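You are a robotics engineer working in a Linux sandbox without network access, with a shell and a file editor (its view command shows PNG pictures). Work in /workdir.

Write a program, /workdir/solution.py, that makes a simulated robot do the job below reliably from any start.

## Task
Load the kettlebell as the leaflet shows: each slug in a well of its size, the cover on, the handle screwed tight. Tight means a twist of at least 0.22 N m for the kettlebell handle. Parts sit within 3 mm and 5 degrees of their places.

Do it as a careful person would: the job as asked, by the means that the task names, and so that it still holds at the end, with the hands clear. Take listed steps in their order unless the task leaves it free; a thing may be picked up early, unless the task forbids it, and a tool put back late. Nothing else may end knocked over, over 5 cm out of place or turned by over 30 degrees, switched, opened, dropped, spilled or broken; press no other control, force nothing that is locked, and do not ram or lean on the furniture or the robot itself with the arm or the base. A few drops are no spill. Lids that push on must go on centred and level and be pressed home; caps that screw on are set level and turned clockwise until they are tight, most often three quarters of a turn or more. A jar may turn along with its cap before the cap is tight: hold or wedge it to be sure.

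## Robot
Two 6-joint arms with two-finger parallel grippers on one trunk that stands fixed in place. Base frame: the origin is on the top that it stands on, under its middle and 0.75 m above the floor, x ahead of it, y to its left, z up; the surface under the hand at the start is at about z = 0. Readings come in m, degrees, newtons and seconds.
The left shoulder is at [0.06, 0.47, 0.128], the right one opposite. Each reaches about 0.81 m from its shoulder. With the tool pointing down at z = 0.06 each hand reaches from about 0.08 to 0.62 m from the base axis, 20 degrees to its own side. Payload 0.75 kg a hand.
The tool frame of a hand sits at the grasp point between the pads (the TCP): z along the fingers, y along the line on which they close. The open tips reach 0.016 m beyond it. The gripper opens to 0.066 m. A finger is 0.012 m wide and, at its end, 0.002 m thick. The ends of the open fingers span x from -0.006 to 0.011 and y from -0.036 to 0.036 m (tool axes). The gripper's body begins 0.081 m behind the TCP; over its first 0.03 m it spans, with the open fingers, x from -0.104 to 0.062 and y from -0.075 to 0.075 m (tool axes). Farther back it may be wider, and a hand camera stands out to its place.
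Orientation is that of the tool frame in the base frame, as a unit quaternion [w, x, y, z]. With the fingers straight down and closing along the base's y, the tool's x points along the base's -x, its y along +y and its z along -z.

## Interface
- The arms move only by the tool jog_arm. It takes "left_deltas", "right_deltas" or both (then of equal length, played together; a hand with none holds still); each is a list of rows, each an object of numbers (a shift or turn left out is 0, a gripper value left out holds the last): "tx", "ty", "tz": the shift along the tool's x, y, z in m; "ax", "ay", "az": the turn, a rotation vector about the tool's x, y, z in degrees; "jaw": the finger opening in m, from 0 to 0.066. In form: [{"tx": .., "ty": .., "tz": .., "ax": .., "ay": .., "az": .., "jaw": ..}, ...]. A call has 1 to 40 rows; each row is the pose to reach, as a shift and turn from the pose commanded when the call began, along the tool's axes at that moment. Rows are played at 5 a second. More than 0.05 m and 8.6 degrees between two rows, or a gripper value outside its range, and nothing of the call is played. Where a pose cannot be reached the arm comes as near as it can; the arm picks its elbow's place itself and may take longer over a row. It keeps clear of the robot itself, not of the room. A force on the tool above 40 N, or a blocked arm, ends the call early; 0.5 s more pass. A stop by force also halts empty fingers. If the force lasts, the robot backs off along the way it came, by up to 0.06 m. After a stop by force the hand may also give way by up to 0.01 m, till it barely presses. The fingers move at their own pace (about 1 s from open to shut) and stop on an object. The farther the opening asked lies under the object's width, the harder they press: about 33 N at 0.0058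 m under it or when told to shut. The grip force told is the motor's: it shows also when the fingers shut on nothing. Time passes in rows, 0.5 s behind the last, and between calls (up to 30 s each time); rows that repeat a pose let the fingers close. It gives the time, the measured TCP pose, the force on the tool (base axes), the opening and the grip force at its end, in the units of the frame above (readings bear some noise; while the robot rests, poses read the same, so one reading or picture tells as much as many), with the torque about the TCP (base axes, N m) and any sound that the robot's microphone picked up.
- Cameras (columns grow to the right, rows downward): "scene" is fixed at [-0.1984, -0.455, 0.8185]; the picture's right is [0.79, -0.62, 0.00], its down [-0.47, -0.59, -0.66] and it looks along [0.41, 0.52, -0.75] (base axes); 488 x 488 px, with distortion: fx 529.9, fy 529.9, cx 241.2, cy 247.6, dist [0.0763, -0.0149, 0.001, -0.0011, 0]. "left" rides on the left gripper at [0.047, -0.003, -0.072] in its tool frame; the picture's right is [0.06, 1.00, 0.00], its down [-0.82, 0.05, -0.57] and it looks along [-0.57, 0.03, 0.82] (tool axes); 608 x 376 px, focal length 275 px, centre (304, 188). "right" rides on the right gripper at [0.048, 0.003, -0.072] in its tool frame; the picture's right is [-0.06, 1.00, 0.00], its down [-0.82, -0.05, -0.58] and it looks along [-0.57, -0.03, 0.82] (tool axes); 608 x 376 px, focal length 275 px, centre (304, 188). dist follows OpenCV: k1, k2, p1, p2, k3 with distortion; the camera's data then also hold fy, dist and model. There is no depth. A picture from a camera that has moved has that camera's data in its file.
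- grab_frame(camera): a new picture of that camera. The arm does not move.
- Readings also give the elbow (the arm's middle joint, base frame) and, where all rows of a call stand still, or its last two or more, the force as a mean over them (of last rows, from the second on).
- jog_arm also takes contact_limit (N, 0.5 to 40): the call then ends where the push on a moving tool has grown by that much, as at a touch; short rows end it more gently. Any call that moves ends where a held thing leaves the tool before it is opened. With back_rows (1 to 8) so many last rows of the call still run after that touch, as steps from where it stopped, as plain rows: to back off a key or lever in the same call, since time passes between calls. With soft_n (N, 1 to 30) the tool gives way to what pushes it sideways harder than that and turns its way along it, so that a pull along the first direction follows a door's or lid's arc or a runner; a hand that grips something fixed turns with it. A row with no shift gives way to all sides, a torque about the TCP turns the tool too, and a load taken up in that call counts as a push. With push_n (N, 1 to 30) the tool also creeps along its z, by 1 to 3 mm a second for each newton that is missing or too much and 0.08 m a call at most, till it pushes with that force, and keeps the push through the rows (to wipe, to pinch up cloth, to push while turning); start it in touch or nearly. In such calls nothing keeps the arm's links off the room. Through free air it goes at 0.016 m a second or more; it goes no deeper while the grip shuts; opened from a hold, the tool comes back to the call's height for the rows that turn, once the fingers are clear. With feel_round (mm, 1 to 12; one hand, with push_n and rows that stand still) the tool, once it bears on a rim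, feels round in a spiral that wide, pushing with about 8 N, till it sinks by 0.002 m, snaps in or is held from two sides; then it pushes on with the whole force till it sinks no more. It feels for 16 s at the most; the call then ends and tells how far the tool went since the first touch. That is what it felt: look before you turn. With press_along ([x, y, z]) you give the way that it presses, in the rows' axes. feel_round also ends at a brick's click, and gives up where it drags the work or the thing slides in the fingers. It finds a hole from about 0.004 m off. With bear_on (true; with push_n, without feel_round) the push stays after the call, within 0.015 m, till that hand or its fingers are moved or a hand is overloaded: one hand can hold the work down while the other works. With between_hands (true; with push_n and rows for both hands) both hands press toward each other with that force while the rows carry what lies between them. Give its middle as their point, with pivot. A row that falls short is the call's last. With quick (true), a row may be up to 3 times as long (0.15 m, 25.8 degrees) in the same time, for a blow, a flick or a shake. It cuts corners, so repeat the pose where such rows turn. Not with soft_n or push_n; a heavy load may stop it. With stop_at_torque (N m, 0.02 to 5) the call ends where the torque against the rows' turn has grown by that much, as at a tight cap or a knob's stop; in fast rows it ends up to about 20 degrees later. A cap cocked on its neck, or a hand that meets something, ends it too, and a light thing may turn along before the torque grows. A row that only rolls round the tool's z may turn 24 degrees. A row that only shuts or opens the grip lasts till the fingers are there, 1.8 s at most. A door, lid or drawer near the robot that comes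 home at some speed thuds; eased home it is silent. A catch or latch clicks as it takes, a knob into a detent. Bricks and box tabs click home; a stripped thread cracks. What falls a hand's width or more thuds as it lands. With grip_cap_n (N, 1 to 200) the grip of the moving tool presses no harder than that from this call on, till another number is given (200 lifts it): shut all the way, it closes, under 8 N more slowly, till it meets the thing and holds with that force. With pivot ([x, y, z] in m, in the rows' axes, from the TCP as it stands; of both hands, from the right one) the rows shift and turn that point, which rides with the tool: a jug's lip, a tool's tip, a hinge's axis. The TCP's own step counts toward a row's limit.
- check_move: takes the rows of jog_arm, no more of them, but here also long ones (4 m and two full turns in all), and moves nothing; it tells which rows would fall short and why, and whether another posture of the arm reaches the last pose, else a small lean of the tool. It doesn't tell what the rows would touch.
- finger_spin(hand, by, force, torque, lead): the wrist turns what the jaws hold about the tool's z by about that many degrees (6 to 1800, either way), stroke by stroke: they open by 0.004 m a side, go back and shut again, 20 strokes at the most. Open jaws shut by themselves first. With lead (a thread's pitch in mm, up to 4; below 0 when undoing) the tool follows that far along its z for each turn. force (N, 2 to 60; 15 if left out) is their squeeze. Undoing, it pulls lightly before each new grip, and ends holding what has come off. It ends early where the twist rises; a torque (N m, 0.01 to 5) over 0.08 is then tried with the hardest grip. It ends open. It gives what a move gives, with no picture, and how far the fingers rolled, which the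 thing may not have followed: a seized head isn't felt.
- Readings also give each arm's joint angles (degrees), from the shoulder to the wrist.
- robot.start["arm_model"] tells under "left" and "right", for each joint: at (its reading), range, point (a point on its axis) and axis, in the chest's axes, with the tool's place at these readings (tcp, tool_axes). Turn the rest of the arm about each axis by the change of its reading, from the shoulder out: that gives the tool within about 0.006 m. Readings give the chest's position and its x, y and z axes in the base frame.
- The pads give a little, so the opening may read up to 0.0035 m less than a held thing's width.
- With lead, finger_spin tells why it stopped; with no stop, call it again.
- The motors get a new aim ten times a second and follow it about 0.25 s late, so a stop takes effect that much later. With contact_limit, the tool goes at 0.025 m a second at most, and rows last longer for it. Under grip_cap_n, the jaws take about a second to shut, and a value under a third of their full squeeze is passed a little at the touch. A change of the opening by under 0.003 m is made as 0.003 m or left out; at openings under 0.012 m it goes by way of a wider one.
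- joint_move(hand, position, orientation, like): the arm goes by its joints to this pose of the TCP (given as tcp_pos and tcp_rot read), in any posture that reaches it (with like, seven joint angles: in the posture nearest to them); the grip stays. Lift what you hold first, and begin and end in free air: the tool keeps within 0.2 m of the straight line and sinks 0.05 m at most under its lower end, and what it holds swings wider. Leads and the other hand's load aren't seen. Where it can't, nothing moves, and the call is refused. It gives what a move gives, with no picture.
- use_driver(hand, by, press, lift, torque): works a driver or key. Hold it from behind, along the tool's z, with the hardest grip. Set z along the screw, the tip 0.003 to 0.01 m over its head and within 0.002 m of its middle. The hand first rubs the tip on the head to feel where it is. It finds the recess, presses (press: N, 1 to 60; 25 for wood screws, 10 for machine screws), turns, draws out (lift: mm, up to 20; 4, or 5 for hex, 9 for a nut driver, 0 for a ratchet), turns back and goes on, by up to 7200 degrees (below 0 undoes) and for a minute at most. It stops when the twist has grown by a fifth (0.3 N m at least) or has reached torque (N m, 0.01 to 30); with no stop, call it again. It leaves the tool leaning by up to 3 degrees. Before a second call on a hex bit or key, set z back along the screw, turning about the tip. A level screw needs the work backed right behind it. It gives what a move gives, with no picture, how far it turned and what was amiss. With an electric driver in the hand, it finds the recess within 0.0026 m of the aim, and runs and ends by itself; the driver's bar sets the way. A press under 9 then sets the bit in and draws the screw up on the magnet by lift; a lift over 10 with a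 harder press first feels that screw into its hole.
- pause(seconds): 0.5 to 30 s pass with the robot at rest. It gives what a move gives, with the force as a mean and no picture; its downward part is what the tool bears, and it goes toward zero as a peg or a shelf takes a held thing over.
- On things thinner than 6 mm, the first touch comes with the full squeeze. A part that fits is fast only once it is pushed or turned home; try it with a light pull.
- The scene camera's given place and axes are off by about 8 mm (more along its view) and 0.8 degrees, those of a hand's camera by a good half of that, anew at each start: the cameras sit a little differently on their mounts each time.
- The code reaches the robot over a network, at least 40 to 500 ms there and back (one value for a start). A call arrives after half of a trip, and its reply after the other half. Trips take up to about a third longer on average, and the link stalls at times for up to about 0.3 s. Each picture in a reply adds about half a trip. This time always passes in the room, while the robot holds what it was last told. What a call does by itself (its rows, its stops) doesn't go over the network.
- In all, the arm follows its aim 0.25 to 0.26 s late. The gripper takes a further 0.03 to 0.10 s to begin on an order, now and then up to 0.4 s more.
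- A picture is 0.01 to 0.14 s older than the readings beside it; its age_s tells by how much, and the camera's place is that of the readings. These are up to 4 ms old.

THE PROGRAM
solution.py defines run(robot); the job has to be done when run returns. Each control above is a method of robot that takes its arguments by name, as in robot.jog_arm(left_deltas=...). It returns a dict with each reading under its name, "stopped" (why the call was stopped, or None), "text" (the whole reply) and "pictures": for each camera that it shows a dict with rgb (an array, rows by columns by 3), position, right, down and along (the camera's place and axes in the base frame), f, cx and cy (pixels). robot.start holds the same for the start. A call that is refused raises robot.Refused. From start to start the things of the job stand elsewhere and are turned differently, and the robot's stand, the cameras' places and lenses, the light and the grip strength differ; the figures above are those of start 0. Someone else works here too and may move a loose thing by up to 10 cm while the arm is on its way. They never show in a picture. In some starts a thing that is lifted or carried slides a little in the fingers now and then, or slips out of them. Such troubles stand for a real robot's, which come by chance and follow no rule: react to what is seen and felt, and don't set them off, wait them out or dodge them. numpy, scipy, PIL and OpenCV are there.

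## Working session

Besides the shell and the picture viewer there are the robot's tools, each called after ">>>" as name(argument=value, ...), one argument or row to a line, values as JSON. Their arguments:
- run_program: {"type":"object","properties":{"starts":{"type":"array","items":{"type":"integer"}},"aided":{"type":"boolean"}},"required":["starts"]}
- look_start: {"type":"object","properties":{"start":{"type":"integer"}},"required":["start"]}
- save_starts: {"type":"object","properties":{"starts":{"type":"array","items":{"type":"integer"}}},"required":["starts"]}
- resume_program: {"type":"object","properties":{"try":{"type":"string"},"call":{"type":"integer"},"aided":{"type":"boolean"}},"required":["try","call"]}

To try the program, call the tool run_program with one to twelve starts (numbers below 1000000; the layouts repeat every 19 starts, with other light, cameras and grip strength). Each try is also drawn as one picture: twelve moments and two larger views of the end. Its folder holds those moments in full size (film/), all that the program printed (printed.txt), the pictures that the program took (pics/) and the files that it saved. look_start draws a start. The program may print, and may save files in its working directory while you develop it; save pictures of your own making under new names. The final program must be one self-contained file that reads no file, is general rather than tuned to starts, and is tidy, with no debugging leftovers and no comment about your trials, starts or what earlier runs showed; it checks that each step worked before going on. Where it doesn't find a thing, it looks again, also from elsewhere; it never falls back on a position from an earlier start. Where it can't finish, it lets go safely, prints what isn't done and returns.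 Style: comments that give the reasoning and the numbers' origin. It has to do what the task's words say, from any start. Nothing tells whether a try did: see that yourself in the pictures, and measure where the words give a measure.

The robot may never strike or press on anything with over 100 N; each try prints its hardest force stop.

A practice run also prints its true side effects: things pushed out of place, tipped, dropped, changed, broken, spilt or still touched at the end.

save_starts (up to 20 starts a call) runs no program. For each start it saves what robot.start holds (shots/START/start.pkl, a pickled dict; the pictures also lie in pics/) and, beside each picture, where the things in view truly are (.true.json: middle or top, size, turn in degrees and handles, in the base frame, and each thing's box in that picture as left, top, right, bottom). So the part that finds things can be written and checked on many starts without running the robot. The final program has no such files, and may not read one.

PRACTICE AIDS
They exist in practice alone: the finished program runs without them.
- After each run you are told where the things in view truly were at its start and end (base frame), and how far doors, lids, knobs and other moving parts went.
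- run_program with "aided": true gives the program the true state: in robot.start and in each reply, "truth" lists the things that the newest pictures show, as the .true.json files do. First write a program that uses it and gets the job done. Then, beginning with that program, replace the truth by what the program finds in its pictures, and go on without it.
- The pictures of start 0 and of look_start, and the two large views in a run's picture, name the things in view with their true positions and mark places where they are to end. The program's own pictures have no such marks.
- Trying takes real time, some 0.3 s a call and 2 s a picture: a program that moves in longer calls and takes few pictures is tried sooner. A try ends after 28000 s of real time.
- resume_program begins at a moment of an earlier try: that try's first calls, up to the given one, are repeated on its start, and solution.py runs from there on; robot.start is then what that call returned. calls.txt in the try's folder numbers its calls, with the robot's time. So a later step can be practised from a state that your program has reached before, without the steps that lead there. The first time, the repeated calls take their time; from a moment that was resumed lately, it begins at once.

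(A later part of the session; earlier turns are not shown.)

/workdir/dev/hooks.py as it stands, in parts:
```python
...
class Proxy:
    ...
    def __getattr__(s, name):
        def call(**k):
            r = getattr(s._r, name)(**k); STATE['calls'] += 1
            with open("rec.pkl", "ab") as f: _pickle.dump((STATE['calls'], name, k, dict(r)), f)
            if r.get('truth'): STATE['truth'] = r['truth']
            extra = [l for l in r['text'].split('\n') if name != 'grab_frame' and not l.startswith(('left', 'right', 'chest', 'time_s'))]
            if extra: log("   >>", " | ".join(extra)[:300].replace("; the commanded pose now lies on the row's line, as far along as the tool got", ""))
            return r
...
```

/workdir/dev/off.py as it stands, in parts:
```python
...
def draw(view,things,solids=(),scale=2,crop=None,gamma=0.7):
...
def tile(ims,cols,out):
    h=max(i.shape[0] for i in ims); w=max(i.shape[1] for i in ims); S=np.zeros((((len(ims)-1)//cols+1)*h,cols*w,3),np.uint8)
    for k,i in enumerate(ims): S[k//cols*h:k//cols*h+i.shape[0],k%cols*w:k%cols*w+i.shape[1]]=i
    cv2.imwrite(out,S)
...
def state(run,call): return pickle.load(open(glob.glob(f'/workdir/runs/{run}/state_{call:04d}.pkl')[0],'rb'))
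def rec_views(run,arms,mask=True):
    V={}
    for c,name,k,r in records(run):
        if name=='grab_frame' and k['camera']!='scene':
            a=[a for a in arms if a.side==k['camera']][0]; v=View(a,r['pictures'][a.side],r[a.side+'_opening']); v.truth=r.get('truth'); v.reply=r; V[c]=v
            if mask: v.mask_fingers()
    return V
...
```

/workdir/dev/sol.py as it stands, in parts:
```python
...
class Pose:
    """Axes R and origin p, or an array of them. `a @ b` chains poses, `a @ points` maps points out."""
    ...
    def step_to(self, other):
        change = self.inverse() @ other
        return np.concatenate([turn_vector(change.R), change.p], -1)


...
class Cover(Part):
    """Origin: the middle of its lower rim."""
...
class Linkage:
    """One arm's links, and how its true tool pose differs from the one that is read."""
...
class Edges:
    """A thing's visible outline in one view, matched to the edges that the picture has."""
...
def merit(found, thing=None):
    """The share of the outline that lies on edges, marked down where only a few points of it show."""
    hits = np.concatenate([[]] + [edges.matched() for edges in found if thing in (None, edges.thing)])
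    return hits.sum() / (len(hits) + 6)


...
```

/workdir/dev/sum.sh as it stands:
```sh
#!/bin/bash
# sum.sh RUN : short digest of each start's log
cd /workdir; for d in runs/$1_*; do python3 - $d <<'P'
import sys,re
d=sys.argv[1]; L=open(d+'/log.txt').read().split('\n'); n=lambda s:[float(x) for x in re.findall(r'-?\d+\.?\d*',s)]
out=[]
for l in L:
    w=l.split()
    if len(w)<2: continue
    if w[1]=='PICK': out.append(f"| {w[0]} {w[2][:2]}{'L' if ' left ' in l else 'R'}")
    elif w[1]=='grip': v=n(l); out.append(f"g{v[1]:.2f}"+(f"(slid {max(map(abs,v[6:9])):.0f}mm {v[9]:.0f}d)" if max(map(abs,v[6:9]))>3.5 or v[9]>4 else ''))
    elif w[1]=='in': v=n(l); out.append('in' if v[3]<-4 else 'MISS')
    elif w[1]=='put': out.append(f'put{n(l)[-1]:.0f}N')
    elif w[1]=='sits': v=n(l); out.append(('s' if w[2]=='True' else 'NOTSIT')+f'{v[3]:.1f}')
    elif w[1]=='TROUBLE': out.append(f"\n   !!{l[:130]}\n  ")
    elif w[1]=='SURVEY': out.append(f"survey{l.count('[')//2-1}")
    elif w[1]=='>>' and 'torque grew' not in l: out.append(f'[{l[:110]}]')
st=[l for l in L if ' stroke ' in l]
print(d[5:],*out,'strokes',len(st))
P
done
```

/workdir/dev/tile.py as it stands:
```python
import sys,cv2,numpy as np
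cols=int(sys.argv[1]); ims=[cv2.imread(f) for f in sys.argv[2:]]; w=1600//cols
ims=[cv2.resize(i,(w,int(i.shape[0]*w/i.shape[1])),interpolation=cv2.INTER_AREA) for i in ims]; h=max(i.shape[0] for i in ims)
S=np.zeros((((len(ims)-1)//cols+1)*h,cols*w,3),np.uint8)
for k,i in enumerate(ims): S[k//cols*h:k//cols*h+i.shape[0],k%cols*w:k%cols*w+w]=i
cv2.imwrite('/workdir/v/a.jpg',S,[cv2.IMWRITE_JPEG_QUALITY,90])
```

>>> run_program(
  starts=[46,59,48,51,53,54,55,56],
  aided=true,
)

```text
start 46: the program ran to its end; ended at 866 s after 359 calls; force stops 0; side effects: none; picture: runs/017_start46/film.png
truly, at the start (base frame, m): kettlebell body middle [0.211, -0.063, 0.075], turned -95.0 degrees; thick steel slug middle [0.204, 0.188, 0.046], turned 109.0 degrees; thin brass slug middle [0.105, 0.181, 0.011], turned -96.0 degrees; thick steel slug middle [0.393, 0.112, 0.046], turned -23.0 degrees; thick steel slug middle [0.35, -0.034, 0.046], turned -8.0 degrees; thin brass slug middle [0.351, -0.091, 0.046], turned -81.0 degrees; kettlebell cover middle [0.145, -0.221, 0.035], turned -178.0 degrees; kettlebell handle middle [0.325, -0.256, 0.028], turned 101.0 degrees; kettlebell board middle [0.25, -0.066, 0.011], turned -95.0 degrees; kettlebell leaflet middle [0.513, -0.085, 0.133], turned -95.0 degrees; red gym shorts middle [0.451, 0.38, 0.032], its own corners (two of the hem, then the upper outer ends) [[0.409, 0.392, 0.001], [0.409, 0.268, 0.002], [0.514, 0.257, 0.006], [0.549, 0.383, 0.002]], the middle of its top edge [0.473, 0.303, 0.001], 18% lying open
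truly, at the end (base frame, m): kettlebell body middle [0.209, -0.062, 0.075], turned -97.0 degrees; kettlebell cover middle [0.209, -0.061, 0.103], turned 180.0 degrees; kettlebell handle middle [0.209, -0.062, 0.188], turned -147.0 degrees; red gym shorts middle [0.451, 0.38, 0.032], its own corners (two of the hem, then the upper outer ends) [[0.409, 0.392, 0.001], [0.409, 0.268, 0.002], [0.514, 0.257, 0.006], [0.549, 0.383, 0.002]], the middle of its top edge [0.473, 0.303, 0.001], 18% lying open; kettlebell leaflet middle [0.513, -0.085, 0.133], turned -95.0 degrees
Trouble: the brass slug is not where it was.
The kettlebell is loaded and its handle is tight.

start 59: the program ran to its end; ended at 2319 s after 837 calls; force stops 1, the hardest at 40 N; side effects: none; picture: runs/017_start59/film.png
truly, at the start (base frame, m): kettlebell body middle [0.333, 0.02, 0.075], turned -91.0 degrees; thick steel slug middle [0.267, 0.24, 0.046], turned -90.0 degrees; thin brass slug middle [0.278, 0.197, 0.046], turned -39.0 degrees; thick steel slug middle [0.422, 0.206, 0.046], turned 130.0 degrees; thick steel slug middle [0.411, 0.143, 0.046], turned 177.0 degrees; thin brass slug middle [0.491, 0.183, 0.046], turned -74.0 degrees; kettlebell cover middle [0.261, -0.196, 0.033], turned -178.0 degrees; kettlebell handle middle [0.441, -0.146, 0.074], turned -91.0 degrees; kettlebell board middle [0.373, 0.02, 0.011], turned -91.0 degrees; kettlebell leaflet middle [0.624, 0.016, 0.133], turned -91.0 degrees; red gym shorts middle [0.536, 0.478, 0.032], its own corners (two of the hem, then the upper outer ends) [[0.494, 0.488, 0.001], [0.501, 0.364, 0.002], [0.607, 0.36, 0.006], [0.634, 0.488, 0.002]], the middle of its top edge [0.563, 0.403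, 0.001], 18% lying open
truly, at the end (base frame, m): kettlebell body middle [0.332, 0.02, 0.075], turned -92.0 degrees; kettlebell cover middle [0.332, 0.019, 0.103], turned 156.0 degrees; kettlebell handle middle [0.332, 0.02, 0.188], turned 169.0 degrees; red gym shorts middle [0.536, 0.478, 0.032], its own corners (two of the hem, then the upper outer ends) [[0.494, 0.488, 0.001], [0.501, 0.364, 0.002], [0.607, 0.36, 0.006], [0.634, 0.488, 0.002]], the middle of its top edge [0.563, 0.403, 0.001], 18% lying open
Trouble: the steel slug is not in its place.
Trouble: no cover was found.
Trouble: no cover was found.
Trouble: no cover was found.
Trouble: no cover was found.
Trouble: no cover was found.
Trouble: no cover was found.
Trouble: the cover is not in its place.
The kettlebell is loaded and its handle is tight.

start 48: the program did not end by itself; ended at 75 s after 34 calls; force stops 0; side effects: none; picture: runs/017_start48/film.png
truly, at the start (base frame, m): kettlebell body middle [0.186, 0.0, 0.075], turned -95.0 degrees; thick steel slug middle [0.335, 0.29, 0.014], turned 178.0 degrees; thin brass slug middle [0.096, 0.179, 0.034], turned -76.0 degrees; thick steel slug middle [0.354, 0.192, 0.046], turned -162.0 degrees; thick steel slug middle [0.332, -0.034, 0.046], turned 154.0 degrees; thin brass slug middle [0.236, 0.152, 0.046], turned 6.0 degrees; kettlebell cover middle [0.064, -0.148, 0.033], turned 179.0 degrees; kettlebell handle middle [0.306, -0.179, 0.029], turned -118.0 degrees; kettlebell leaflet middle [0.484, -0.028, 0.133], turned -95.0 degrees; kettlebell board middle [0.226, -0.004, 0.011], turned -95.0 degrees; red gym shorts middle [0.431, 0.421, 0.032], its own corners (two of the hem, then the upper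 outer ends) [[0.389, 0.434, 0.001], [0.389, 0.31, 0.001], [0.492, 0.297, 0.006], [0.529, 0.422, 0.002]], the middle of its top edge [0.451, 0.344, 0.001], 18% lying open
truly, at the end (base frame, m): kettlebell body middle [0.186, 0.0, 0.075], turned -95.0 degrees; thick steel slug middle [0.335, 0.29, 0.014], turned 178.0 degrees; thin brass slug middle [0.096, 0.179, 0.034], turned -76.0 degrees; thick steel slug middle [0.354, 0.192, 0.046], turned -162.0 degrees; thick steel slug middle [0.332, -0.034, 0.046], turned 154.0 degrees; thin brass slug middle [0.236, 0.152, 0.046], turned 6.0 degrees; kettlebell cover middle [0.064, -0.148, 0.033], turned 179.0 degrees; kettlebell handle middle [0.306, -0.179, 0.029], turned -118.0 degrees; kettlebell leaflet middle [0.484, -0.028, 0.133], turned -95.0 degrees; red gym shorts middle [0.431, 0.421, 0.032], its own corners (two of the hem, then the upper outer ends) [[0.389, 0.434, 0.001], [0.389, 0.31, 0.001], [0.492, 0.297, 0.006], [0.529, 0.422, 0.002]], the middle of its top edge [0.451, 0.344, 0.001], 18% lying open; kettlebell board middle [0.226, -0.004, 0.011], turned -95.0 degrees

start 51: the program ran to its end; ended at 829 s after 397 calls; force stops 0; side effects: none; picture: runs/017_start51/film.png
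truly, at the start (base frame, m): kettlebell body middle [0.21, 0.009, 0.075], turned -96.0 degrees; thick steel slug middle [0.066, -0.077, 0.014], turned 84.0 degrees; thin brass slug middle [0.17, 0.311, 0.011], turned -12.0 degrees; thick steel slug middle [0.383, 0.219, 0.046], turned 84.0 degrees; thick steel slug middle [0.314, 0.118, 0.046], turned -172.0 degrees; thin brass slug middle [0.337, 0.026, 0.046], turned 22.0 degrees; kettlebell cover middle [0.134, -0.233, 0.032], turned -36.0 degrees; kettlebell handle middle [0.304, -0.166, 0.074], turned -96.0 degrees; kettlebell leaflet middle [0.505, -0.023, 0.133], turned -96.0 degrees; kettlebell board middle [0.25, 0.005, 0.011], turned -96.0 degrees; red gym shorts middle [0.453, 0.45, 0.032], its own corners (two of the hem, then the upper outer ends) [[0.411, 0.463, 0.001], [0.41, 0.339, 0.002], [0.515, 0.327, 0.006], [0.551, 0.453, 0.002]], the middle of its top edge [0.474, 0.373, 0.001], 18% lying open
truly, at the end (base frame, m): kettlebell body middle [0.214, 0.009, 0.075], turned -100.0 degrees; kettlebell cover middle [0.213, 0.009, 0.103], turned -36.0 degrees; kettlebell handle middle [0.214, 0.009, 0.188], turned -149.0 degrees; red gym shorts middle [0.453, 0.45, 0.032], its own corners (two of the hem, then the upper outer ends) [[0.411, 0.463, 0.001], [0.41, 0.339, 0.002], [0.515, 0.327, 0.006], [0.551, 0.453, 0.002]], the middle of its top edge [0.474, 0.373, 0.001], 18% lying open
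Trouble: injected.
Trouble: injected.
The kettlebell is loaded and its handle is tight.

start 53: the program ran to its end; ended at 1165 s after 444 calls; force stops 0; side effects: none; picture: runs/017_start53/film.png
truly, at the start (base frame, m): kettlebell body middle [0.191, -0.013, 0.075], turned -93.0 degrees; thick steel slug middle [0.131, 0.15, 0.046], turned -18.0 degrees; thin brass slug middle [0.272, 0.285, 0.011], turned -2.0 degrees; thick steel slug middle [0.29, 0.19, 0.046], turned -21.0 degrees; thick steel slug middle [0.267, 0.138, 0.046], turned -147.0 degrees; thin brass slug middle [0.395, 0.065, 0.031], turned 121.0 degrees; kettlebell cover middle [0.177, -0.244, 0.035], turned 168.0 degrees; kettlebell handle middle [0.292, -0.183, 0.074], turned -93.0 degrees; kettlebell leaflet middle [0.494, -0.029, 0.133], turned -94.0 degrees; kettlebell board middle [0.231, -0.015, 0.011], turned -93.0 degrees; red gym shorts middle [0.411, 0.44, 0.032], its own corners (two of the hem, then the upper outer ends) [[0.369, 0.45, 0.001], [0.374, 0.326, 0.002], [0.48, 0.32, 0.006], [0.509, 0.448, 0.002]], the middle of its top edge [0.437, 0.364, 0.001], 18% lying open
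truly, at the end (base frame, m): kettlebell body middle [0.191, -0.015, 0.075], turned -95.0 degrees; kettlebell cover middle [0.191, -0.014, 0.103], turned -180.0 degrees; kettlebell handle middle [0.191, -0.015, 0.188], turned -59.0 degrees; red gym shorts middle [0.411, 0.44, 0.032], its own corners (two of the hem, then the upper outer ends) [[0.369, 0.45, 0.001], [0.374, 0.326, 0.002], [0.48, 0.32, 0.006], [0.509, 0.448, 0.002]], the middle of its top edge [0.437, 0.364, 0.001], 18% lying open
Trouble: injected.
Trouble: injected.
The kettlebell is loaded and its handle is tight.

start 54: the program ran to its end; ended at 603 s after 288 calls; force stops 0; side effects: none; picture: runs/017_start54/film.png
truly, at the start (base frame, m): kettlebell body middle [0.297, 0.056, 0.075], turned -22.0 degrees; thick steel slug middle [0.176, 0.221, 0.046], turned -87.0 degrees; thin brass slug middle [0.14, -0.041, 0.046], turned -28.0 degrees; thick steel slug middle [0.313, 0.242, 0.046], turned -26.0 degrees; thick steel slug middle [0.249, -0.084, 0.046], turned 93.0 degrees; thin brass slug middle [0.375, 0.238, 0.046], turned 28.0 degrees; kettlebell cover middle [0.176, -0.185, 0.035], turned -179.0 degrees; kettlebell handle middle [0.294, -0.121, 0.074], turned -96.0 degrees; kettlebell leaflet middle [0.514, 0.039, 0.133], turned -99.0 degrees; kettlebell board middle [0.243, 0.05, 0.011], turned -96.0 degrees
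truly, at the end (base frame, m): kettlebell body middle [0.297, 0.056, 0.075], turned -22.0 degrees; kettlebell cover middle [0.296, 0.056, 0.103], turned -179.0 degrees; kettlebell handle middle [0.297, 0.056, 0.188], turned -102.0 degrees; red gym shorts middle [0.461, 0.515, 0.032], its own corners (two of the hem, then the upper outer ends) [[0.419, 0.528, 0.001], [0.416, 0.404, 0.002], [0.521, 0.391, 0.006], [0.559, 0.516, 0.002]], the middle of its top edge [0.481, 0.438, 0.001], 18% lying open
The kettlebell is loaded and its handle is tight.

start 55: the program ran to its end; ended at 622 s after 293 calls; force stops 0; side effects: none; picture: runs/017_start55/film.png
truly, at the start (base frame, m): kettlebell body middle [0.246, -0.015, 0.075], turned -94.0 degrees; thick steel slug middle [0.17, 0.18, 0.046], turned -120.0 degrees; thin brass slug middle [0.256, 0.235, 0.046], turned -81.0 degrees; thick steel slug middle [0.324, 0.156, 0.046], turned -139.0 degrees; thick steel slug middle [0.374, -0.035, 0.046], turned -152.0 degrees; thin brass slug middle [0.407, -0.089, 0.046], turned -172.0 degrees; kettlebell cover middle [0.151, -0.182, 0.035], turned 35.0 degrees; kettlebell handle middle [0.345, -0.187, 0.074], turned -94.0 degrees; kettlebell board middle [0.286, -0.018, 0.011], turned -94.0 degrees; kettlebell leaflet middle [0.557, -0.003, 0.133], turned -98.0 degrees; red gym shorts middle [0.5, 0.458, 0.032], its own corners (two of the hem, then the upper outer ends) [[0.458, 0.471, 0.001], [0.456, 0.347, 0.002], [0.561, 0.334, 0.006], [0.598, 0.46, 0.002]], the middle of its top edge [0.521, 0.381, 0.001], 18% lying open
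truly, at the end (base frame, m): kettlebell body middle [0.246, -0.018, 0.075], turned -91.0 degrees; kettlebell cover middle [0.246, -0.018, 0.103], turned 34.0 degrees; kettlebell handle middle [0.246, -0.018, 0.188], turned -86.0 degrees; red gym shorts middle [0.5, 0.458, 0.032], its own corners (two of the hem, then the upper outer ends) [[0.458, 0.471, 0.001], [0.456, 0.347, 0.002], [0.561, 0.334, 0.006], [0.598, 0.46, 0.002]], the middle of its top edge [0.521, 0.381, 0.001], 18% lying open
The kettlebell is loaded and its handle is tight.

start 56: the program ran to its end; ended at 696 s after 309 calls; force stops 0; side effects: none; picture: runs/017_start56/film.png
truly, at the start (base frame, m): kettlebell body middle [0.211, -0.051, 0.075], turned -83.0 degrees; thick steel slug middle [0.163, 0.045, 0.046], turned 171.0 degrees; thin brass slug middle [0.11, 0.085, 0.046], turned 35.0 degrees; thick steel slug middle [0.306, 0.007, 0.046], turned 158.0 degrees; thick steel slug middle [0.22, 0.063, 0.046], turned 131.0 degrees; thin brass slug middle [0.205, 0.105, 0.046], turned -77.0 degrees; kettlebell cover middle [0.175, -0.233, 0.035], turned -117.0 degrees; kettlebell handle middle [0.359, -0.182, 0.028], turned 113.0 degrees; kettlebell leaflet middle [0.508, -0.015, 0.133], turned -83.0 degrees; kettlebell board middle [0.25, -0.046, 0.011], turned -83.0 degrees; red gym shorts middle [0.352, 0.433, 0.032], its own corners (two of the hem, then the upper outer ends) [[0.308, 0.435, 0.001], [0.334, 0.314, 0.002], [0.439, 0.326, 0.006], [0.447, 0.456, 0.002]], the middle of its top edge [0.39, 0.362, 0.001], 18% lying open
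truly, at the end (base frame, m): kettlebell body middle [0.212, -0.052, 0.075], turned -85.0 degrees; kettlebell cover middle [0.211, -0.052, 0.103], turned -119.0 degrees; kettlebell handle middle [0.212, -0.052, 0.188], turned 138.0 degrees; red gym shorts middle [0.352, 0.433, 0.032], its own corners (two of the hem, then the upper outer ends) [[0.308, 0.435, 0.001], [0.334, 0.314, 0.002], [0.439, 0.326, 0.006], [0.447, 0.456, 0.002]], the middle of its top edge [0.39, 0.362, 0.001], 18% lying open
The kettlebell is loaded and its handle is tight.
```

```bash
cd /workdir; dev/sum.sh 017; cat runs/017_start48/printed.txt | tail; tail -3 runs/017_start48/log.txt | cut -c1-250; ls runs/017_start48; grep -B6 -A3 "force on\|above 40\|40 N" runs/017_start59/log.txt | cut -c1-200 | head -30
```

```text
017_start46 survey7 | 34 stL g0.88 in s1.2 | 55 stL g0.88 in s0.6 | 78 stL g0.85 in s0.7 | 99 brR g0.88 in s0.3 | 122 brL 
   !!125 TROUBLE the brass slug is not where it was advance>move>pick
   survey3 | 158 brL g0.76 put15N | 177 brL g0.88 in s-0.5 | 198 coR g0.66 in s0.0 | 230 haR g0.61 put13N | 253 haR g0.53 in s-0.1 s0.7 strokes 8
017_start48 strokes 0
017_start51 survey7 | 34 stL g0.85 in s1.6 | 56 stL g0.71 in s0.7 | 77 stR g0.80 put11N | 98 stR g0.82 in s0.7 | 119 brL g0.86 in s0.4 | 143 brL g0.72 put15N | 161 brL g0.74 in s-0.4 | 185 coR [195 >> FAULT back:co] 
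   !!195 TROUBLE injected advance>fit_part>insert>measure2
   put25N survey2 | 238 coR g0.64 in s-1.0 | 265 haR g0.60 in s0.3 [317 >> FAULT stroke:ha] 
   !!317 TROUBLE injected screw><genexpr>>stroke2
   survey0 s0.9 strokes 8
017_start53 survey7 | 34 stL [43 >> FAULT below:st] 
   !!43 TROUBLE injected advance>fit_part>travel2
   [43 >> FAULT noway:st] [44    >> stopped in row 16 (left hand): the force on the tool changed by as much as was asked] survey7 | 80 stL g0.85 in s0.3 | 101 stL g0.80 in s0.9 | 122 stL g0.86 in s-0.2 | 144 brL g0.80 put12N | 162 brL g0.88 in s0.0 | 185 brL g0.78 put14N | 203 brL g0.88 in s0.4 | 226 coR g0.66 in s-1.0 | 255 haR [266 >> FAULT back:ha] 
   !!266 TROUBLE injected advance>fit_part>insert>measure2
   put23N survey1 | 312 haR g0.46 put12N | 334 haR g0.50 in s0.4 s0.2 strokes 9
017_start54 survey7 | 34 stL g0.86(slid 4mm 2d) in s0.8 | 59 stL g0.88 in s1.3 | 80 stL g0.88 in s0.8 | 106 brL g0.85 in s0.4 | 132 brL g0.80 in s-0.7 | 157 coR g0.55 in s-0.1 | 188 haL g0.60 in s0.4 s0.2 strokes 8
017_start55 survey7 | 34 stL g0.81 in s1.2 | 61 stL g0.89 in s0.8 | 82 stL g0.89 in s0.8 | 103 brL g0.88 in s0.0 | 124 brR g0.89 in s-0.2 | 150 coR g0.64 in s0.3 | 181 haR g0.63 in s0.2 s0.9 strokes 9
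017_start56 survey7 | 34 stL g0.84 in s1.2 | 56 stR g0.84 in s0.7 | 78 stR g0.88 in s0.6 | 101 brL g0.90 in s0.4 | 124 brR g0.88 in s-0.1 | 147 coR g0.59 in s-0.6 | 177 haR g0.53 put10N | 199 haR g0.59 in s0.3 s0.9 strokes 9
017_start59 survey6 survey6 | 68 stL g0.85 MISS g0.89 MISS g0.89 in [107 >> FAULT doubt:st] 
   !!107 TROUBLE the steel slug is not in its place advance>fit_part
   survey5 survey5 | 174 stL g0.83 MISS g0.84 MISS g0.76 in s0.5 | 209 stL g0.88 in s0.6 | 229 brL g0.89 in s0.3 | 250 brL g0.83 in s-1.0 
   !!273 TROUBLE no cover was found advance
   survey0 [339    >> stops so far: 1, the hardest at 40 N | stopped in row 15 (right hand): the force on the tool passed ] survey1 
   !!339 TROUBLE no cover was found advance
   [340    >> stops so far: 1, the hardest at 40 N] [341    >> stops so far: 1, the hardest at 40 N] [343    >> stops so far: 1, the hardest at 40 N] [345    >> stops so far: 1, the hardest at 40 N] [347    >> stops so far: 1, the hardest at 40 N] [349    >> stops so far: 1, the hardest at 40 N] [351    >> stops so far: 1, the hardest at 40 N] [353    >> stops so far: 1, the hardest at 40 N] [355    >> stops so far: 1, the hardest at 40 N] [357    >> stops so far: 1, the hardest at 40 N] [358    >> stops so far: 1, the hardest at 40 N] [360    >> stops so far: 1, the hardest at 40 N] [362    >> stops so far: 1, the hardest at 40 N] [364    >> stops so far: 1, the hardest at 40 N] [366    >> stops so far: 1, the hardest at 40 N] [368    >> stops so far: 1, the hardest at 40 N] [370    >> stops so far: 1, the hardest at 40 N] [372    >> stops so far: 1, the hardest at 40 N] survey0 [374    >> stops so far: 1, the hardest at 40 N] [375    >> stops so far: 1, the hardest at 40 N] [377    >> stops so far: 1, the hardest at 40 N] [379    >> stops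 so far: 1, the hardest at 40 N] [381    >> stops so far: 1, the hardest at 40 N] [383    >> stops so far: 1, the hardest at 40 N] [385    >> stops so far: 1, the hardest at 40 N] [387    >> stops so far: 1, the hardest at 40 N] [389    >> stops so far: 1, the hardest at 40 N] [391    >> stops so far: 1, the hardest at 40 N] [392    >> stops so far: 1, the hardest at 40 N] [394    >> stops so far: 1, the hardest at 40 N] [396    >> stops so far: 1, the hardest at 40 N] [398    >> stops so far: 1, the hardest at 40 N] [400    >> stops so far: 1, the hardest at 40 N] [402    >> stops so far: 1, the hardest at 40 N] [404    >> stops so far: 1, the hardest at 40 N] [406    >> stops so far: 1, the hardest at 40 N] survey1 
   !!407 TROUBLE no cover was found advance
   [408    >> stops so far: 1, the hardest at 40 N] [409    >> stops so far: 1, the hardest at 40 N] [411    >> stops so far: 1, the hardest at 40 N] [413    >> stops so far: 1, the hardest at 40 N] [415    >> stops so far: 1, the hardest at 40 N] [417    >> stops so far: 1, the hardest at 40 N] [419    >> stops so far: 1, the hardest at 40 N] [421    >> stops so far: 1, the hardest at 40 N] [423    >> stops so far: 1, the hardest at 40 N] [425    >> stops so far: 1, the hardest at 40 N] [426    >> stops so far: 1, the hardest at 40 N] [428    >> stops so far: 1, the hardest at 40 N] [430    >> stops so far: 1, the hardest at 40 N] [432    >> stops so far: 1, the hardest at 40 N] [434    >> stops so far: 1, the hardest at 40 N] [436    >> stops so far: 1, the hardest at 40 N] [438    >> stops so far: 1, the hardest at 40 N] [440    >> stops so far: 1, the hardest at 40 N] survey1 [442    >> stops so far: 1, the hardest at 40 N] [443    >> stops so far: 1, the hardest at 40 N] [445    >> stops so far: 1, the hardest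 at 40 N] [447    >> stops so far: 1, the hardest at 40 N] [449    >> stops so far: 1, the hardest at 40 N] [451    >> stops so far: 1, the hardest at 40 N] [453    >> stops so far: 1, the hardest at 40 N] [455    >> stops so far: 1, the hardest at 40 N] [457    >> stops so far: 1, the hardest at 40 N] [459    >> stops so far: 1, the hardest at 40 N] [460    >> stops so far: 1, the hardest at 40 N] [462    >> stops so far: 1, the hardest at 40 N] [464    >> stops so far: 1, the hardest at 40 N] [466    >> stops so far: 1, the hardest at 40 N] [468    >> stops so far: 1, the hardest at 40 N] [470    >> stops so far: 1, the hardest at 40 N] [472    >> stops so far: 1, the hardest at 40 N] [474    >> stops so far: 1, the hardest at 40 N] survey0 
   !!475 TROUBLE no cover was found advance
   [476    >> stops so far: 1, the hardest at 40 N] [477    >> stops so far: 1, the hardest at 40 N] [479    >> stops so far: 1, the hardest at 40 N] [481    >> stops so far: 1, the hardest at 40 N] [483    >> stops so far: 1, the hardest at 40 N] [485    >> stops so far: 1, the hardest at 40 N] [487    >> stops so far: 1, the hardest at 40 N] [489    >> stops so far: 1, the hardest at 40 N] [491    >> stops so far: 1, the hardest at 40 N] [493    >> stops so far: 1, the hardest at 40 N] [494    >> stops so far: 1, the hardest at 40 N] [496    >> stops so far: 1, the hardest at 40 N] [498    >> stops so far: 1, the hardest at 40 N] [500    >> stops so far: 1, the hardest at 40 N] [502    >> stops so far: 1, the hardest at 40 N] [504    >> stops so far: 1, the hardest at 40 N] [506    >> stops so far: 1, the hardest at 40 N] [508    >> stops so far: 1, the hardest at 40 N] survey1 [510    >> stops so far: 1, the hardest at 40 N] [511    >> stops so far: 1, the hardest at 40 N] [513    >> stops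 so far: 1, the hardest at 40 N] [515    >> stops so far: 1, the hardest at 40 N] [517    >> stops so far: 1, the hardest at 40 N] [519    >> stops so far: 1, the hardest at 40 N] [521    >> stops so far: 1, the hardest at 40 N] [523    >> stops so far: 1, the hardest at 40 N] [525    >> stops so far: 1, the hardest at 40 N] [527    >> stops so far: 1, the hardest at 40 N] [528    >> stops so far: 1, the hardest at 40 N] [530    >> stops so far: 1, the hardest at 40 N] [532    >> stops so far: 1, the hardest at 40 N] [534    >> stops so far: 1, the hardest at 40 N] [536    >> stops so far: 1, the hardest at 40 N] [538    >> stops so far: 1, the hardest at 40 N] [540    >> stops so far: 1, the hardest at 40 N] [542    >> stops so far: 1, the hardest at 40 N] survey1 
   !!543 TROUBLE no cover was found advance
   [544    >> stops so far: 1, the hardest at 40 N] [545    >> stops so far: 1, the hardest at 40 N] [547    >> stops so far: 1, the hardest at 40 N] [549    >> stops so far: 1, the hardest at 40 N] [551    >> stops so far: 1, the hardest at 40 N] [553    >> stops so far: 1, the hardest at 40 N] [555    >> stops so far: 1, the hardest at 40 N] [557    >> stops so far: 1, the hardest at 40 N] [559    >> stops so far: 1, the hardest at 40 N] [561    >> stops so far: 1, the hardest at 40 N] [562    >> stops so far: 1, the hardest at 40 N] [564    >> stops so far: 1, the hardest at 40 N] [566    >> stops so far: 1, the hardest at 40 N] [568    >> stops so far: 1, the hardest at 40 N] [570    >> stops so far: 1, the hardest at 40 N] [572    >> stops so far: 1, the hardest at 40 N] [574    >> stops so far: 1, the hardest at 40 N] [576    >> stops so far: 1, the hardest at 40 N] survey0 [578    >> stops so far: 1, the hardest at 40 N] [579    >> stops so far: 1, the hardest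 at 40 N] [581    >> stops so far: 1, the hardest at 40 N] [583    >> stops so far: 1, the hardest at 40 N] [585    >> stops so far: 1, the hardest at 40 N] [587    >> stops so far: 1, the hardest at 40 N] [589    >> stops so far: 1, the hardest at 40 N] [591    >> stops so far: 1, the hardest at 40 N] [593    >> stops so far: 1, the hardest at 40 N] [595    >> stops so far: 1, the hardest at 40 N] [596    >> stops so far: 1, the hardest at 40 N] [598    >> stops so far: 1, the hardest at 40 N] [600    >> stops so far: 1, the hardest at 40 N] [602    >> stops so far: 1, the hardest at 40 N] [604    >> stops so far: 1, the hardest at 40 N] [606    >> stops so far: 1, the hardest at 40 N] [608    >> stops so far: 1, the hardest at 40 N] [610    >> stops so far: 1, the hardest at 40 N] survey0 
   !!611 TROUBLE no cover was found advance
   [612    >> stops so far: 1, the hardest at 40 N] [613    >> stops so far: 1, the hardest at 40 N] [615    >> stops so far: 1, the hardest at 40 N] [617    >> stops so far: 1, the hardest at 40 N] [619    >> stops so far: 1, the hardest at 40 N] [621    >> stops so far: 1, the hardest at 40 N] [623    >> stops so far: 1, the hardest at 40 N] [625    >> stops so far: 1, the hardest at 40 N] [627    >> stops so far: 1, the hardest at 40 N] [629    >> stops so far: 1, the hardest at 40 N] [630    >> stops so far: 1, the hardest at 40 N] [632    >> stops so far: 1, the hardest at 40 N] [634    >> stops so far: 1, the hardest at 40 N] [636    >> stops so far: 1, the hardest at 40 N] [638    >> stops so far: 1, the hardest at 40 N] [640    >> stops so far: 1, the hardest at 40 N] [642    >> stops so far: 1, the hardest at 40 N] [644    >> stops so far: 1, the hardest at 40 N] survey2 | 645 coR [646    >> stops so far: 1, the hardest at 40 N] [648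    >> stops so far: 1, the hardest at 40 N] [649    >> stops so far: 1, the hardest at 40 N] [650    >> stops so far: 1, the hardest at 40 N] [651    >> stops so far: 1, the hardest at 40 N] [652    >> stops so far: 1, the hardest at 40 N] [653    >> stops so far: 1, the hardest at 40 N] [654    >> stops so far: 1, the hardest at 40 N] [655    >> stops so far: 1, the hardest at 40 N] [657    >> stops so far: 1, the hardest at 40 N] g0.58 [659    >> stops so far: 1, the hardest at 40 N] [660    >> stops so far: 1, the hardest at 40 N] [661    >> stops so far: 1, the hardest at 40 N] [662    >> stops so far: 1, the hardest at 40 N] [663    >> stops so far: 1, the hardest at 40 N] [664    >> stops so far: 1, the hardest at 40 N] [665    >> stops so far: 1, the hardest at 40 N] in [666    >> stops so far: 1, the hardest at 40 N] [667    >> stops so far: 1, the hardest at 40 N] [668    >> stops so far: 1, the hardest at 40 N] [669    >> stops so far: 1, the hardest at 40 N] [670    >> stops so far: 1, the hardest at 40 N] [670 >> FAULT doubt:co] 
   !!670 TROUBLE the cover is not in its place advance>fit_part
   [671    >> stops so far: 1, the hardest at 40 N] [672    >> stops so far: 1, the hardest at 40 N] [674    >> stops so far: 1, the hardest at 40 N] [676    >> stops so far: 1, the hardest at 40 N] [678    >> stops so far: 1, the hardest at 40 N] [680    >> stops so far: 1, the hardest at 40 N] [682    >> stops so far: 1, the hardest at 40 N] [684    >> stops so far: 1, the hardest at 40 N] [686    >> stops so far: 1, the hardest at 40 N] [688    >> stops so far: 1, the hardest at 40 N] [689    >> stops so far: 1, the hardest at 40 N] [691    >> stops so far: 1, the hardest at 40 N] [693    >> stops so far: 1, the hardest at 40 N] [695    >> stops so far: 1, the hardest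 at 40 N] [697    >> stops so far: 1, the hardest at 40 N] [699    >> stops so far: 1, the hardest at 40 N] [701    >> stops so far: 1, the hardest at 40 N] [703    >> stops so far: 1, the hardest at 40 N] survey1 | 704 haR [705    >> stops so far: 1, the hardest at 40 N] [706    >> stops so far: 1, the hardest at 40 N] [708    >> stops so far: 1, the hardest at 40 N] [709    >> stops so far: 1, the hardest at 40 N] [710    >> stops so far: 1, the hardest at 40 N] [711    >> stops so far: 1, the hardest at 40 N] [712    >> stops so far: 1, the hardest at 40 N] [713    >> stops so far: 1, the hardest at 40 N] [714    >> stops so far: 1, the hardest at 40 N] [715    >> stops so far: 1, the hardest at 40 N] [716    >> stops so far: 1, the hardest at 40 N] [717    >> stops so far: 1, the hardest at 40 N] [719    >> stops so far: 1, the hardest at 40 N] g0.46 [721    >> stops so far: 1, the hardest at 40 N] [722    >> stops so far: 1, the hardest at 40 N] [723    >> stops so far: 1, the hardest at 40 N] [724    >> stops so far: 1, the hardest at 40 N] [725    >> stops so far: 1, the hardest at 40 N] put4N [726    >> stops so far: 1, the hardest at 40 N] [727    >> stops so far: 1, the hardest at 40 N] [728    >> stops so far: 1, the hardest at 40 N] | 729 haR [730    >> stops so far: 1, the hardest at 40 N] [731    >> stops so far: 1, the hardest at 40 N] [733    >> stops so far: 1, the hardest at 40 N] [734    >> stops so far: 1, the hardest at 40 N] [735    >> stops so far: 1, the hardest at 40 N] [736    >> stops so far: 1, the hardest at 40 N] [737    >> stops so far: 1, the hardest at 40 N] [738    >> stops so far: 1, the hardest at 40 N] [739    >> stops so far: 1, the hardest at 40 N] [740    >> stops so far: 1, the hardest at 40 N] [741    >> stops so far: 1, the hardest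 at 40 N] [743    >> stops so far: 1, the hardest at 40 N] g0.64 [745    >> stops so far: 1, the hardest at 40 N] [746    >> stops so far: 1, the hardest at 40 N] [747    >> stops so far: 1, the hardest at 40 N] [748    >> stops so far: 1, the hardest at 40 N] [749    >> stops so far: 1, the hardest at 40 N] [750    >> stops so far: 1, the hardest at 40 N] in [751    >> stops so far: 1, the hardest at 40 N] [752    >> stops so far: 1, the hardest at 40 N] [753    >> stops so far: 1, the hardest at 40 N] [754    >> stops so far: 1, the hardest at 40 N] [755    >> stops so far: 1, the hardest at 40 N] [756    >> stops so far: 1, the hardest at 40 N] [758    >> stops so far: 1, the hardest at 40 N] s0.4 [760    >> stops so far: 1, the hardest at 40 N] [762    >> stops so far: 1, the hardest at 40 N] [763    >> stops so far: 1, the hardest at 40 N] [764    >> stops so far: 1, the hardest at 40 N] [765    >> stops so far: 1, the hardest at 40 N] [766    >> stops so far: 1, the hardest at 40 N] [767    >> stops so far: 1, the hardest at 40 N] [769    >> stops so far: 1, the hardest at 40 N] [770    >> stops so far: 1, the hardest at 40 N] [771    >> stops so far: 1, the hardest at 40 N] [772    >> stops so far: 1, the hardest at 40 N] [773    >> stops so far: 1, the hardest at 40 N] [774    >> stops so far: 1, the hardest at 40 N] [776    >> stops so far: 1, the hardest at 40 N] [777    >> stops so far: 1, the hardest at 40 N] [778    >> stops so far: 1, the hardest at 40 N] [779    >> stops so far: 1, the hardest at 40 N] [780    >> stops so far: 1, the hardest at 40 N] [781    >> stops so far: 1, the hardest at 40 N] [782    >> stops so far: 1, the hardest at 40 N] [784    >> stops so far: 1, the hardest at 40 N] [785    >> stops so far: 1, the hardest at 40 N] [786    >> stops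 so far: 1, the hardest at 40 N] [787    >> stops so far: 1, the hardest at 40 N] [788    >> stops so far: 1, the hardest at 40 N] [789    >> stops so far: 1, the hardest at 40 N] [791    >> stops so far: 1, the hardest at 40 N] [792    >> stops so far: 1, the hardest at 40 N] [793    >> stops so far: 1, the hardest at 40 N] [794    >> stops so far: 1, the hardest at 40 N] [795    >> stops so far: 1, the hardest at 40 N] [796    >> stops so far: 1, the hardest at 40 N] [798    >> stops so far: 1, the hardest at 40 N] [799    >> stops so far: 1, the hardest at 40 N] [800    >> stops so far: 1, the hardest at 40 N] [801    >> stops so far: 1, the hardest at 40 N] [802    >> stops so far: 1, the hardest at 40 N] [803    >> stops so far: 1, the hardest at 40 N] [805    >> stops so far: 1, the hardest at 40 N] [806    >> stops so far: 1, the hardest at 40 N] [807    >> stops so far: 1, the hardest at 40 N] [808    >> stops so far: 1, the hardest at 40 N] [809    >> stops so far: 1, the hardest at 40 N] [810    >> stops so far: 1, the hardest at 40 N] [811    >> stops so far: 1, the hardest at 40 N] [812    >> stops so far: 1, the hardest at 40 N] [813    >> stops so far: 1, the hardest at 40 N] [815    >> stops so far: 1, the hardest at 40 N] [816    >> stops so far: 1, the hardest at 40 N] [817    >> stops so far: 1, the hardest at 40 N] [818    >> stops so far: 1, the hardest at 40 N] [819    >> stops so far: 1, the hardest at 40 N] [820    >> stops so far: 1, the hardest at 40 N] [821    >> stops so far: 1, the hardest at 40 N] [822    >> stops so far: 1, the hardest at 40 N] [823    >> stops so far: 1, the hardest at 40 N] [825    >> stops so far: 1, the hardest at 40 N] [826    >> stops so far: 1, the hardest at 40 N] [827    >> stops so far: 1, the hardest at 40 N] [828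    >> stops so far: 1, the hardest at 40 N] [831    >> stops so far: 1, the hardest at 40 N] [832    >> stops so far: 1, the hardest at 40 N] [833    >> stops so far: 1, the hardest at 40 N] [835    >> stops so far: 1, the hardest at 40 N] s0.7 [837    >> stops so far: 1, the hardest at 40 N] strokes 9
34 calibrated [0.78 0.90 0.82 0.82 0.78 0.78 0.81 0.91 0.82 0.88 0.85 0.84 0.79 0.83 0.89 0.88]
34 found body 0.58 0.90
34 seated? steel slug 0.33
calls.txt
film
film.png
log.txt
pics
printed.txt
rec.pkl
solution.py
328 look right az 345.0 el 50.0 0.20 -0.30 [48.8 21.0 102.9 55.0 81.9 76.2]
330 look right az 75.0 el 50.0 0.20 0.35 [70.2 37.1 67.7 44.2 85.4 121.9]
332 look right az 300.0 el 50.0 0.20 -0.30 [33.6 15.6 100.4 48.4 49.6 163.3]
334 look right az 210.0 el 50.0 0.20 -0.30 [53.5 4.66 111.7 8.10 28.8 71.8]
336 look right az 165.0 el 50.0 0.20 0.050 [40.3 -8.39 124.6 8.77 44.7 72.1]
338 look right az 75.0 el 50.0 0.20 0.35 [38.4 18.1 91.1 9.56 58.5 136.6]
339    >> stops so far: 1, the hardest at 40 N | stopped in row 15 (right hand): the force on the tool passed its limit at 40 N (the readings are from after the stop); the commanded pose is now the me
339 found body 0.40 0.50
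339 seated? cover 0.11
339 SURVEY [0.33 0.025 0.086] [[han [0.44 -0.14 0.012] 0 0.60]]
339 TROUBLE no cover was found advance
340    >> stops so far: 1, the hardest at 40 N
341    >> stops so far: 1, the hardest at 40 N
343    >> stops so far: 1, the hardest at 40 N
345    >> stops so far: 1, the hardest at 40 N
347    >> stops so far: 1, the hardest at 40 N
349    >> stops so far: 1, the hardest at 40 N
351    >> stops so far: 1, the hardest at 40 N
353    >> stops so far: 1, the hardest at 40 N
355    >> stops so far: 1, the hardest at 40 N
357    >> stops so far: 1, the hardest at 40 N
358    >> stops so far: 1, the hardest at 40 N
360    >> stops so far: 1, the hardest at 40 N
362    >> stops so far: 1, the hardest at 40 N
364    >> stops so far: 1, the hardest at 40 N
366    >> stops so far: 1, the hardest at 40 N
368    >> stops so far: 1, the hardest at 40 N
370    >> stops so far: 1, the hardest at 40 N
372    >> stops so far: 1, the hardest at 40 N
373 found body 0.51 0.64
```

```bash
cd /workdir && sed -i "s/not l.startswith(('left', 'right', 'chest', 'time_s'))/not l.startswith(('left', 'right', 'chest', 'time_s', 'stops so far'))/" dev/hooks.py && sed -i -E '/>> stops so far: [0-9]+, the hardest at [0-9]+ N$/d' runs/017_*/log.txt; dmesg 2>/dev/null | grep -i "killed process" | tail -3 | cut -c1-200; grep "calibrated\|anchors\|found body\|SURVEY" runs/017_start59/log.txt | head -9 | cut -c1-250; ls -l --time-style=full-iso runs/017_*/pics/000_left.png | cut -c30-
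```

```text
34 anchors 0.72 #.#######.#..###
34 anchors 0.72 #.#######.######
34 anchors 0.72 #.#######.######
34 calibrated [0.79 0.69 0.78 0.82 0.78 0.83 0.82 0.88 0.74 0.15 0.75 0.74 0.84 0.78 0.85 0.89]
34 found body 0.55 0.89
34 SURVEY [0.33 0.025 0.085] [[han [0.44 -0.14 0.012] 1 0.67] [bra [0.28 0.20 0.046] 0 0.81] [bra [0.49 0.19 0.046] 0 0.70] [ste [0.27 0.25 0.046] 0 0.78] [ste [0.41 0.15 0.046] 0 0.77] [ste [0.42 0.21 0.046] 0 0.69]]
68 found body 0.51 0.74
68 SURVEY [0.33 0.025 0.085] [[han [0.44 -0.14 0.011] 1 0.63] [bra [0.28 0.20 0.046] 0 0.71] [bra [0.49 0.19 0.046] 0 0.70] [ste [0.27 0.25 0.046] 0 0.71] [ste [0.42 0.21 0.046] 1 0.67] [ste [0.41 0.15 0.045] 0 0.66]]
140 found body 0.53 0.69
20 1970-01-01 00:00:00.000000000 +0000 runs/017_start46/pics/000_left.png
13 1970-01-01 00:00:00.000000000 +0000 runs/017_start48/pics/000_left.png
57 1970-01-01 00:00:00.000000000 +0000 runs/017_start51/pics/000_left.png
28 1970-01-01 00:00:00.000000000 +0000 runs/017_start53/pics/000_left.png
39 1970-01-01 00:00:00.000000000 +0000 runs/017_start54/pics/000_left.png
51 1970-01-01 00:00:00.000000000 +0000 runs/017_start55/pics/000_left.png
77 1970-01-01 00:00:00.000000000 +0000 runs/017_start56/pics/000_left.png
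87 1970-01-01 00:00:00.000000000 +0000 runs/017_start59/pics/000_left.png
```

```bash
cd /workdir/dev && cat > t18.py <<'P'
from off import *
r='017_start59'; J=state(r,68); V=rec_views(r,J.arms); ks=sorted(V); views=[V[k] for k in ks[:32]]
cov=Cover(Pose(p=[0.26,-0.19,0.012]))
print([round(merit([Edges(t,v,[J.body],2) for t in (J.body,J.board)]),2) for v in views])
for a in J.arms: print(a.links.error/Linkage.SPREAD, a.given_mount.step_to(a.mount)/U)
tile([draw(v,[J.body,J.board,cov],scale=1) for v in views[8:16]+views[24:32]],4,'/tmp/a.png')
P
OMP_NUM_THREADS=1 python3 t18.py | sed 's/np.float64//g' && python3 tile.py 1 /tmp/a.png
```

```text
[(0.77), (0.69), (0.77), (0.81), (0.78), (0.77), (0.81), (0.82), (0.68), (0.15), (0.76), (0.6), (0.83), (0.62), (0.84), (0.58), (0.33), (0.0), (0.08), (0.0), (0.37), (0.48), (0.46), (0.56), (0.06), (0.0), (0.03), (0.45), (0.36), (0.52), (0.49), (0.27)]
[-0.19 -0.22  0.08 -0.1   0.03 -0.72  0.07  0.02  0.28 -0.14  0.78 -0.1   0.06 -0.29  0.99  0.51  1.07  2.01  0.04  2.26  0.57  0.24] [-0.57  0.3   0.51 -4.04  4.43 -1.61]
[-1.08  1.17 -1.07  1.16 -0.1  -0.64  0.1   0.37  0.06 -0.68  0.99 -1.6  -0.32  0.27 -0.91  0.46 -0.07  2.56 -0.04  3.02 -0.88 -0.44] [-0.65  0.03 -0.09 -0.91  1.11  2.36]
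```

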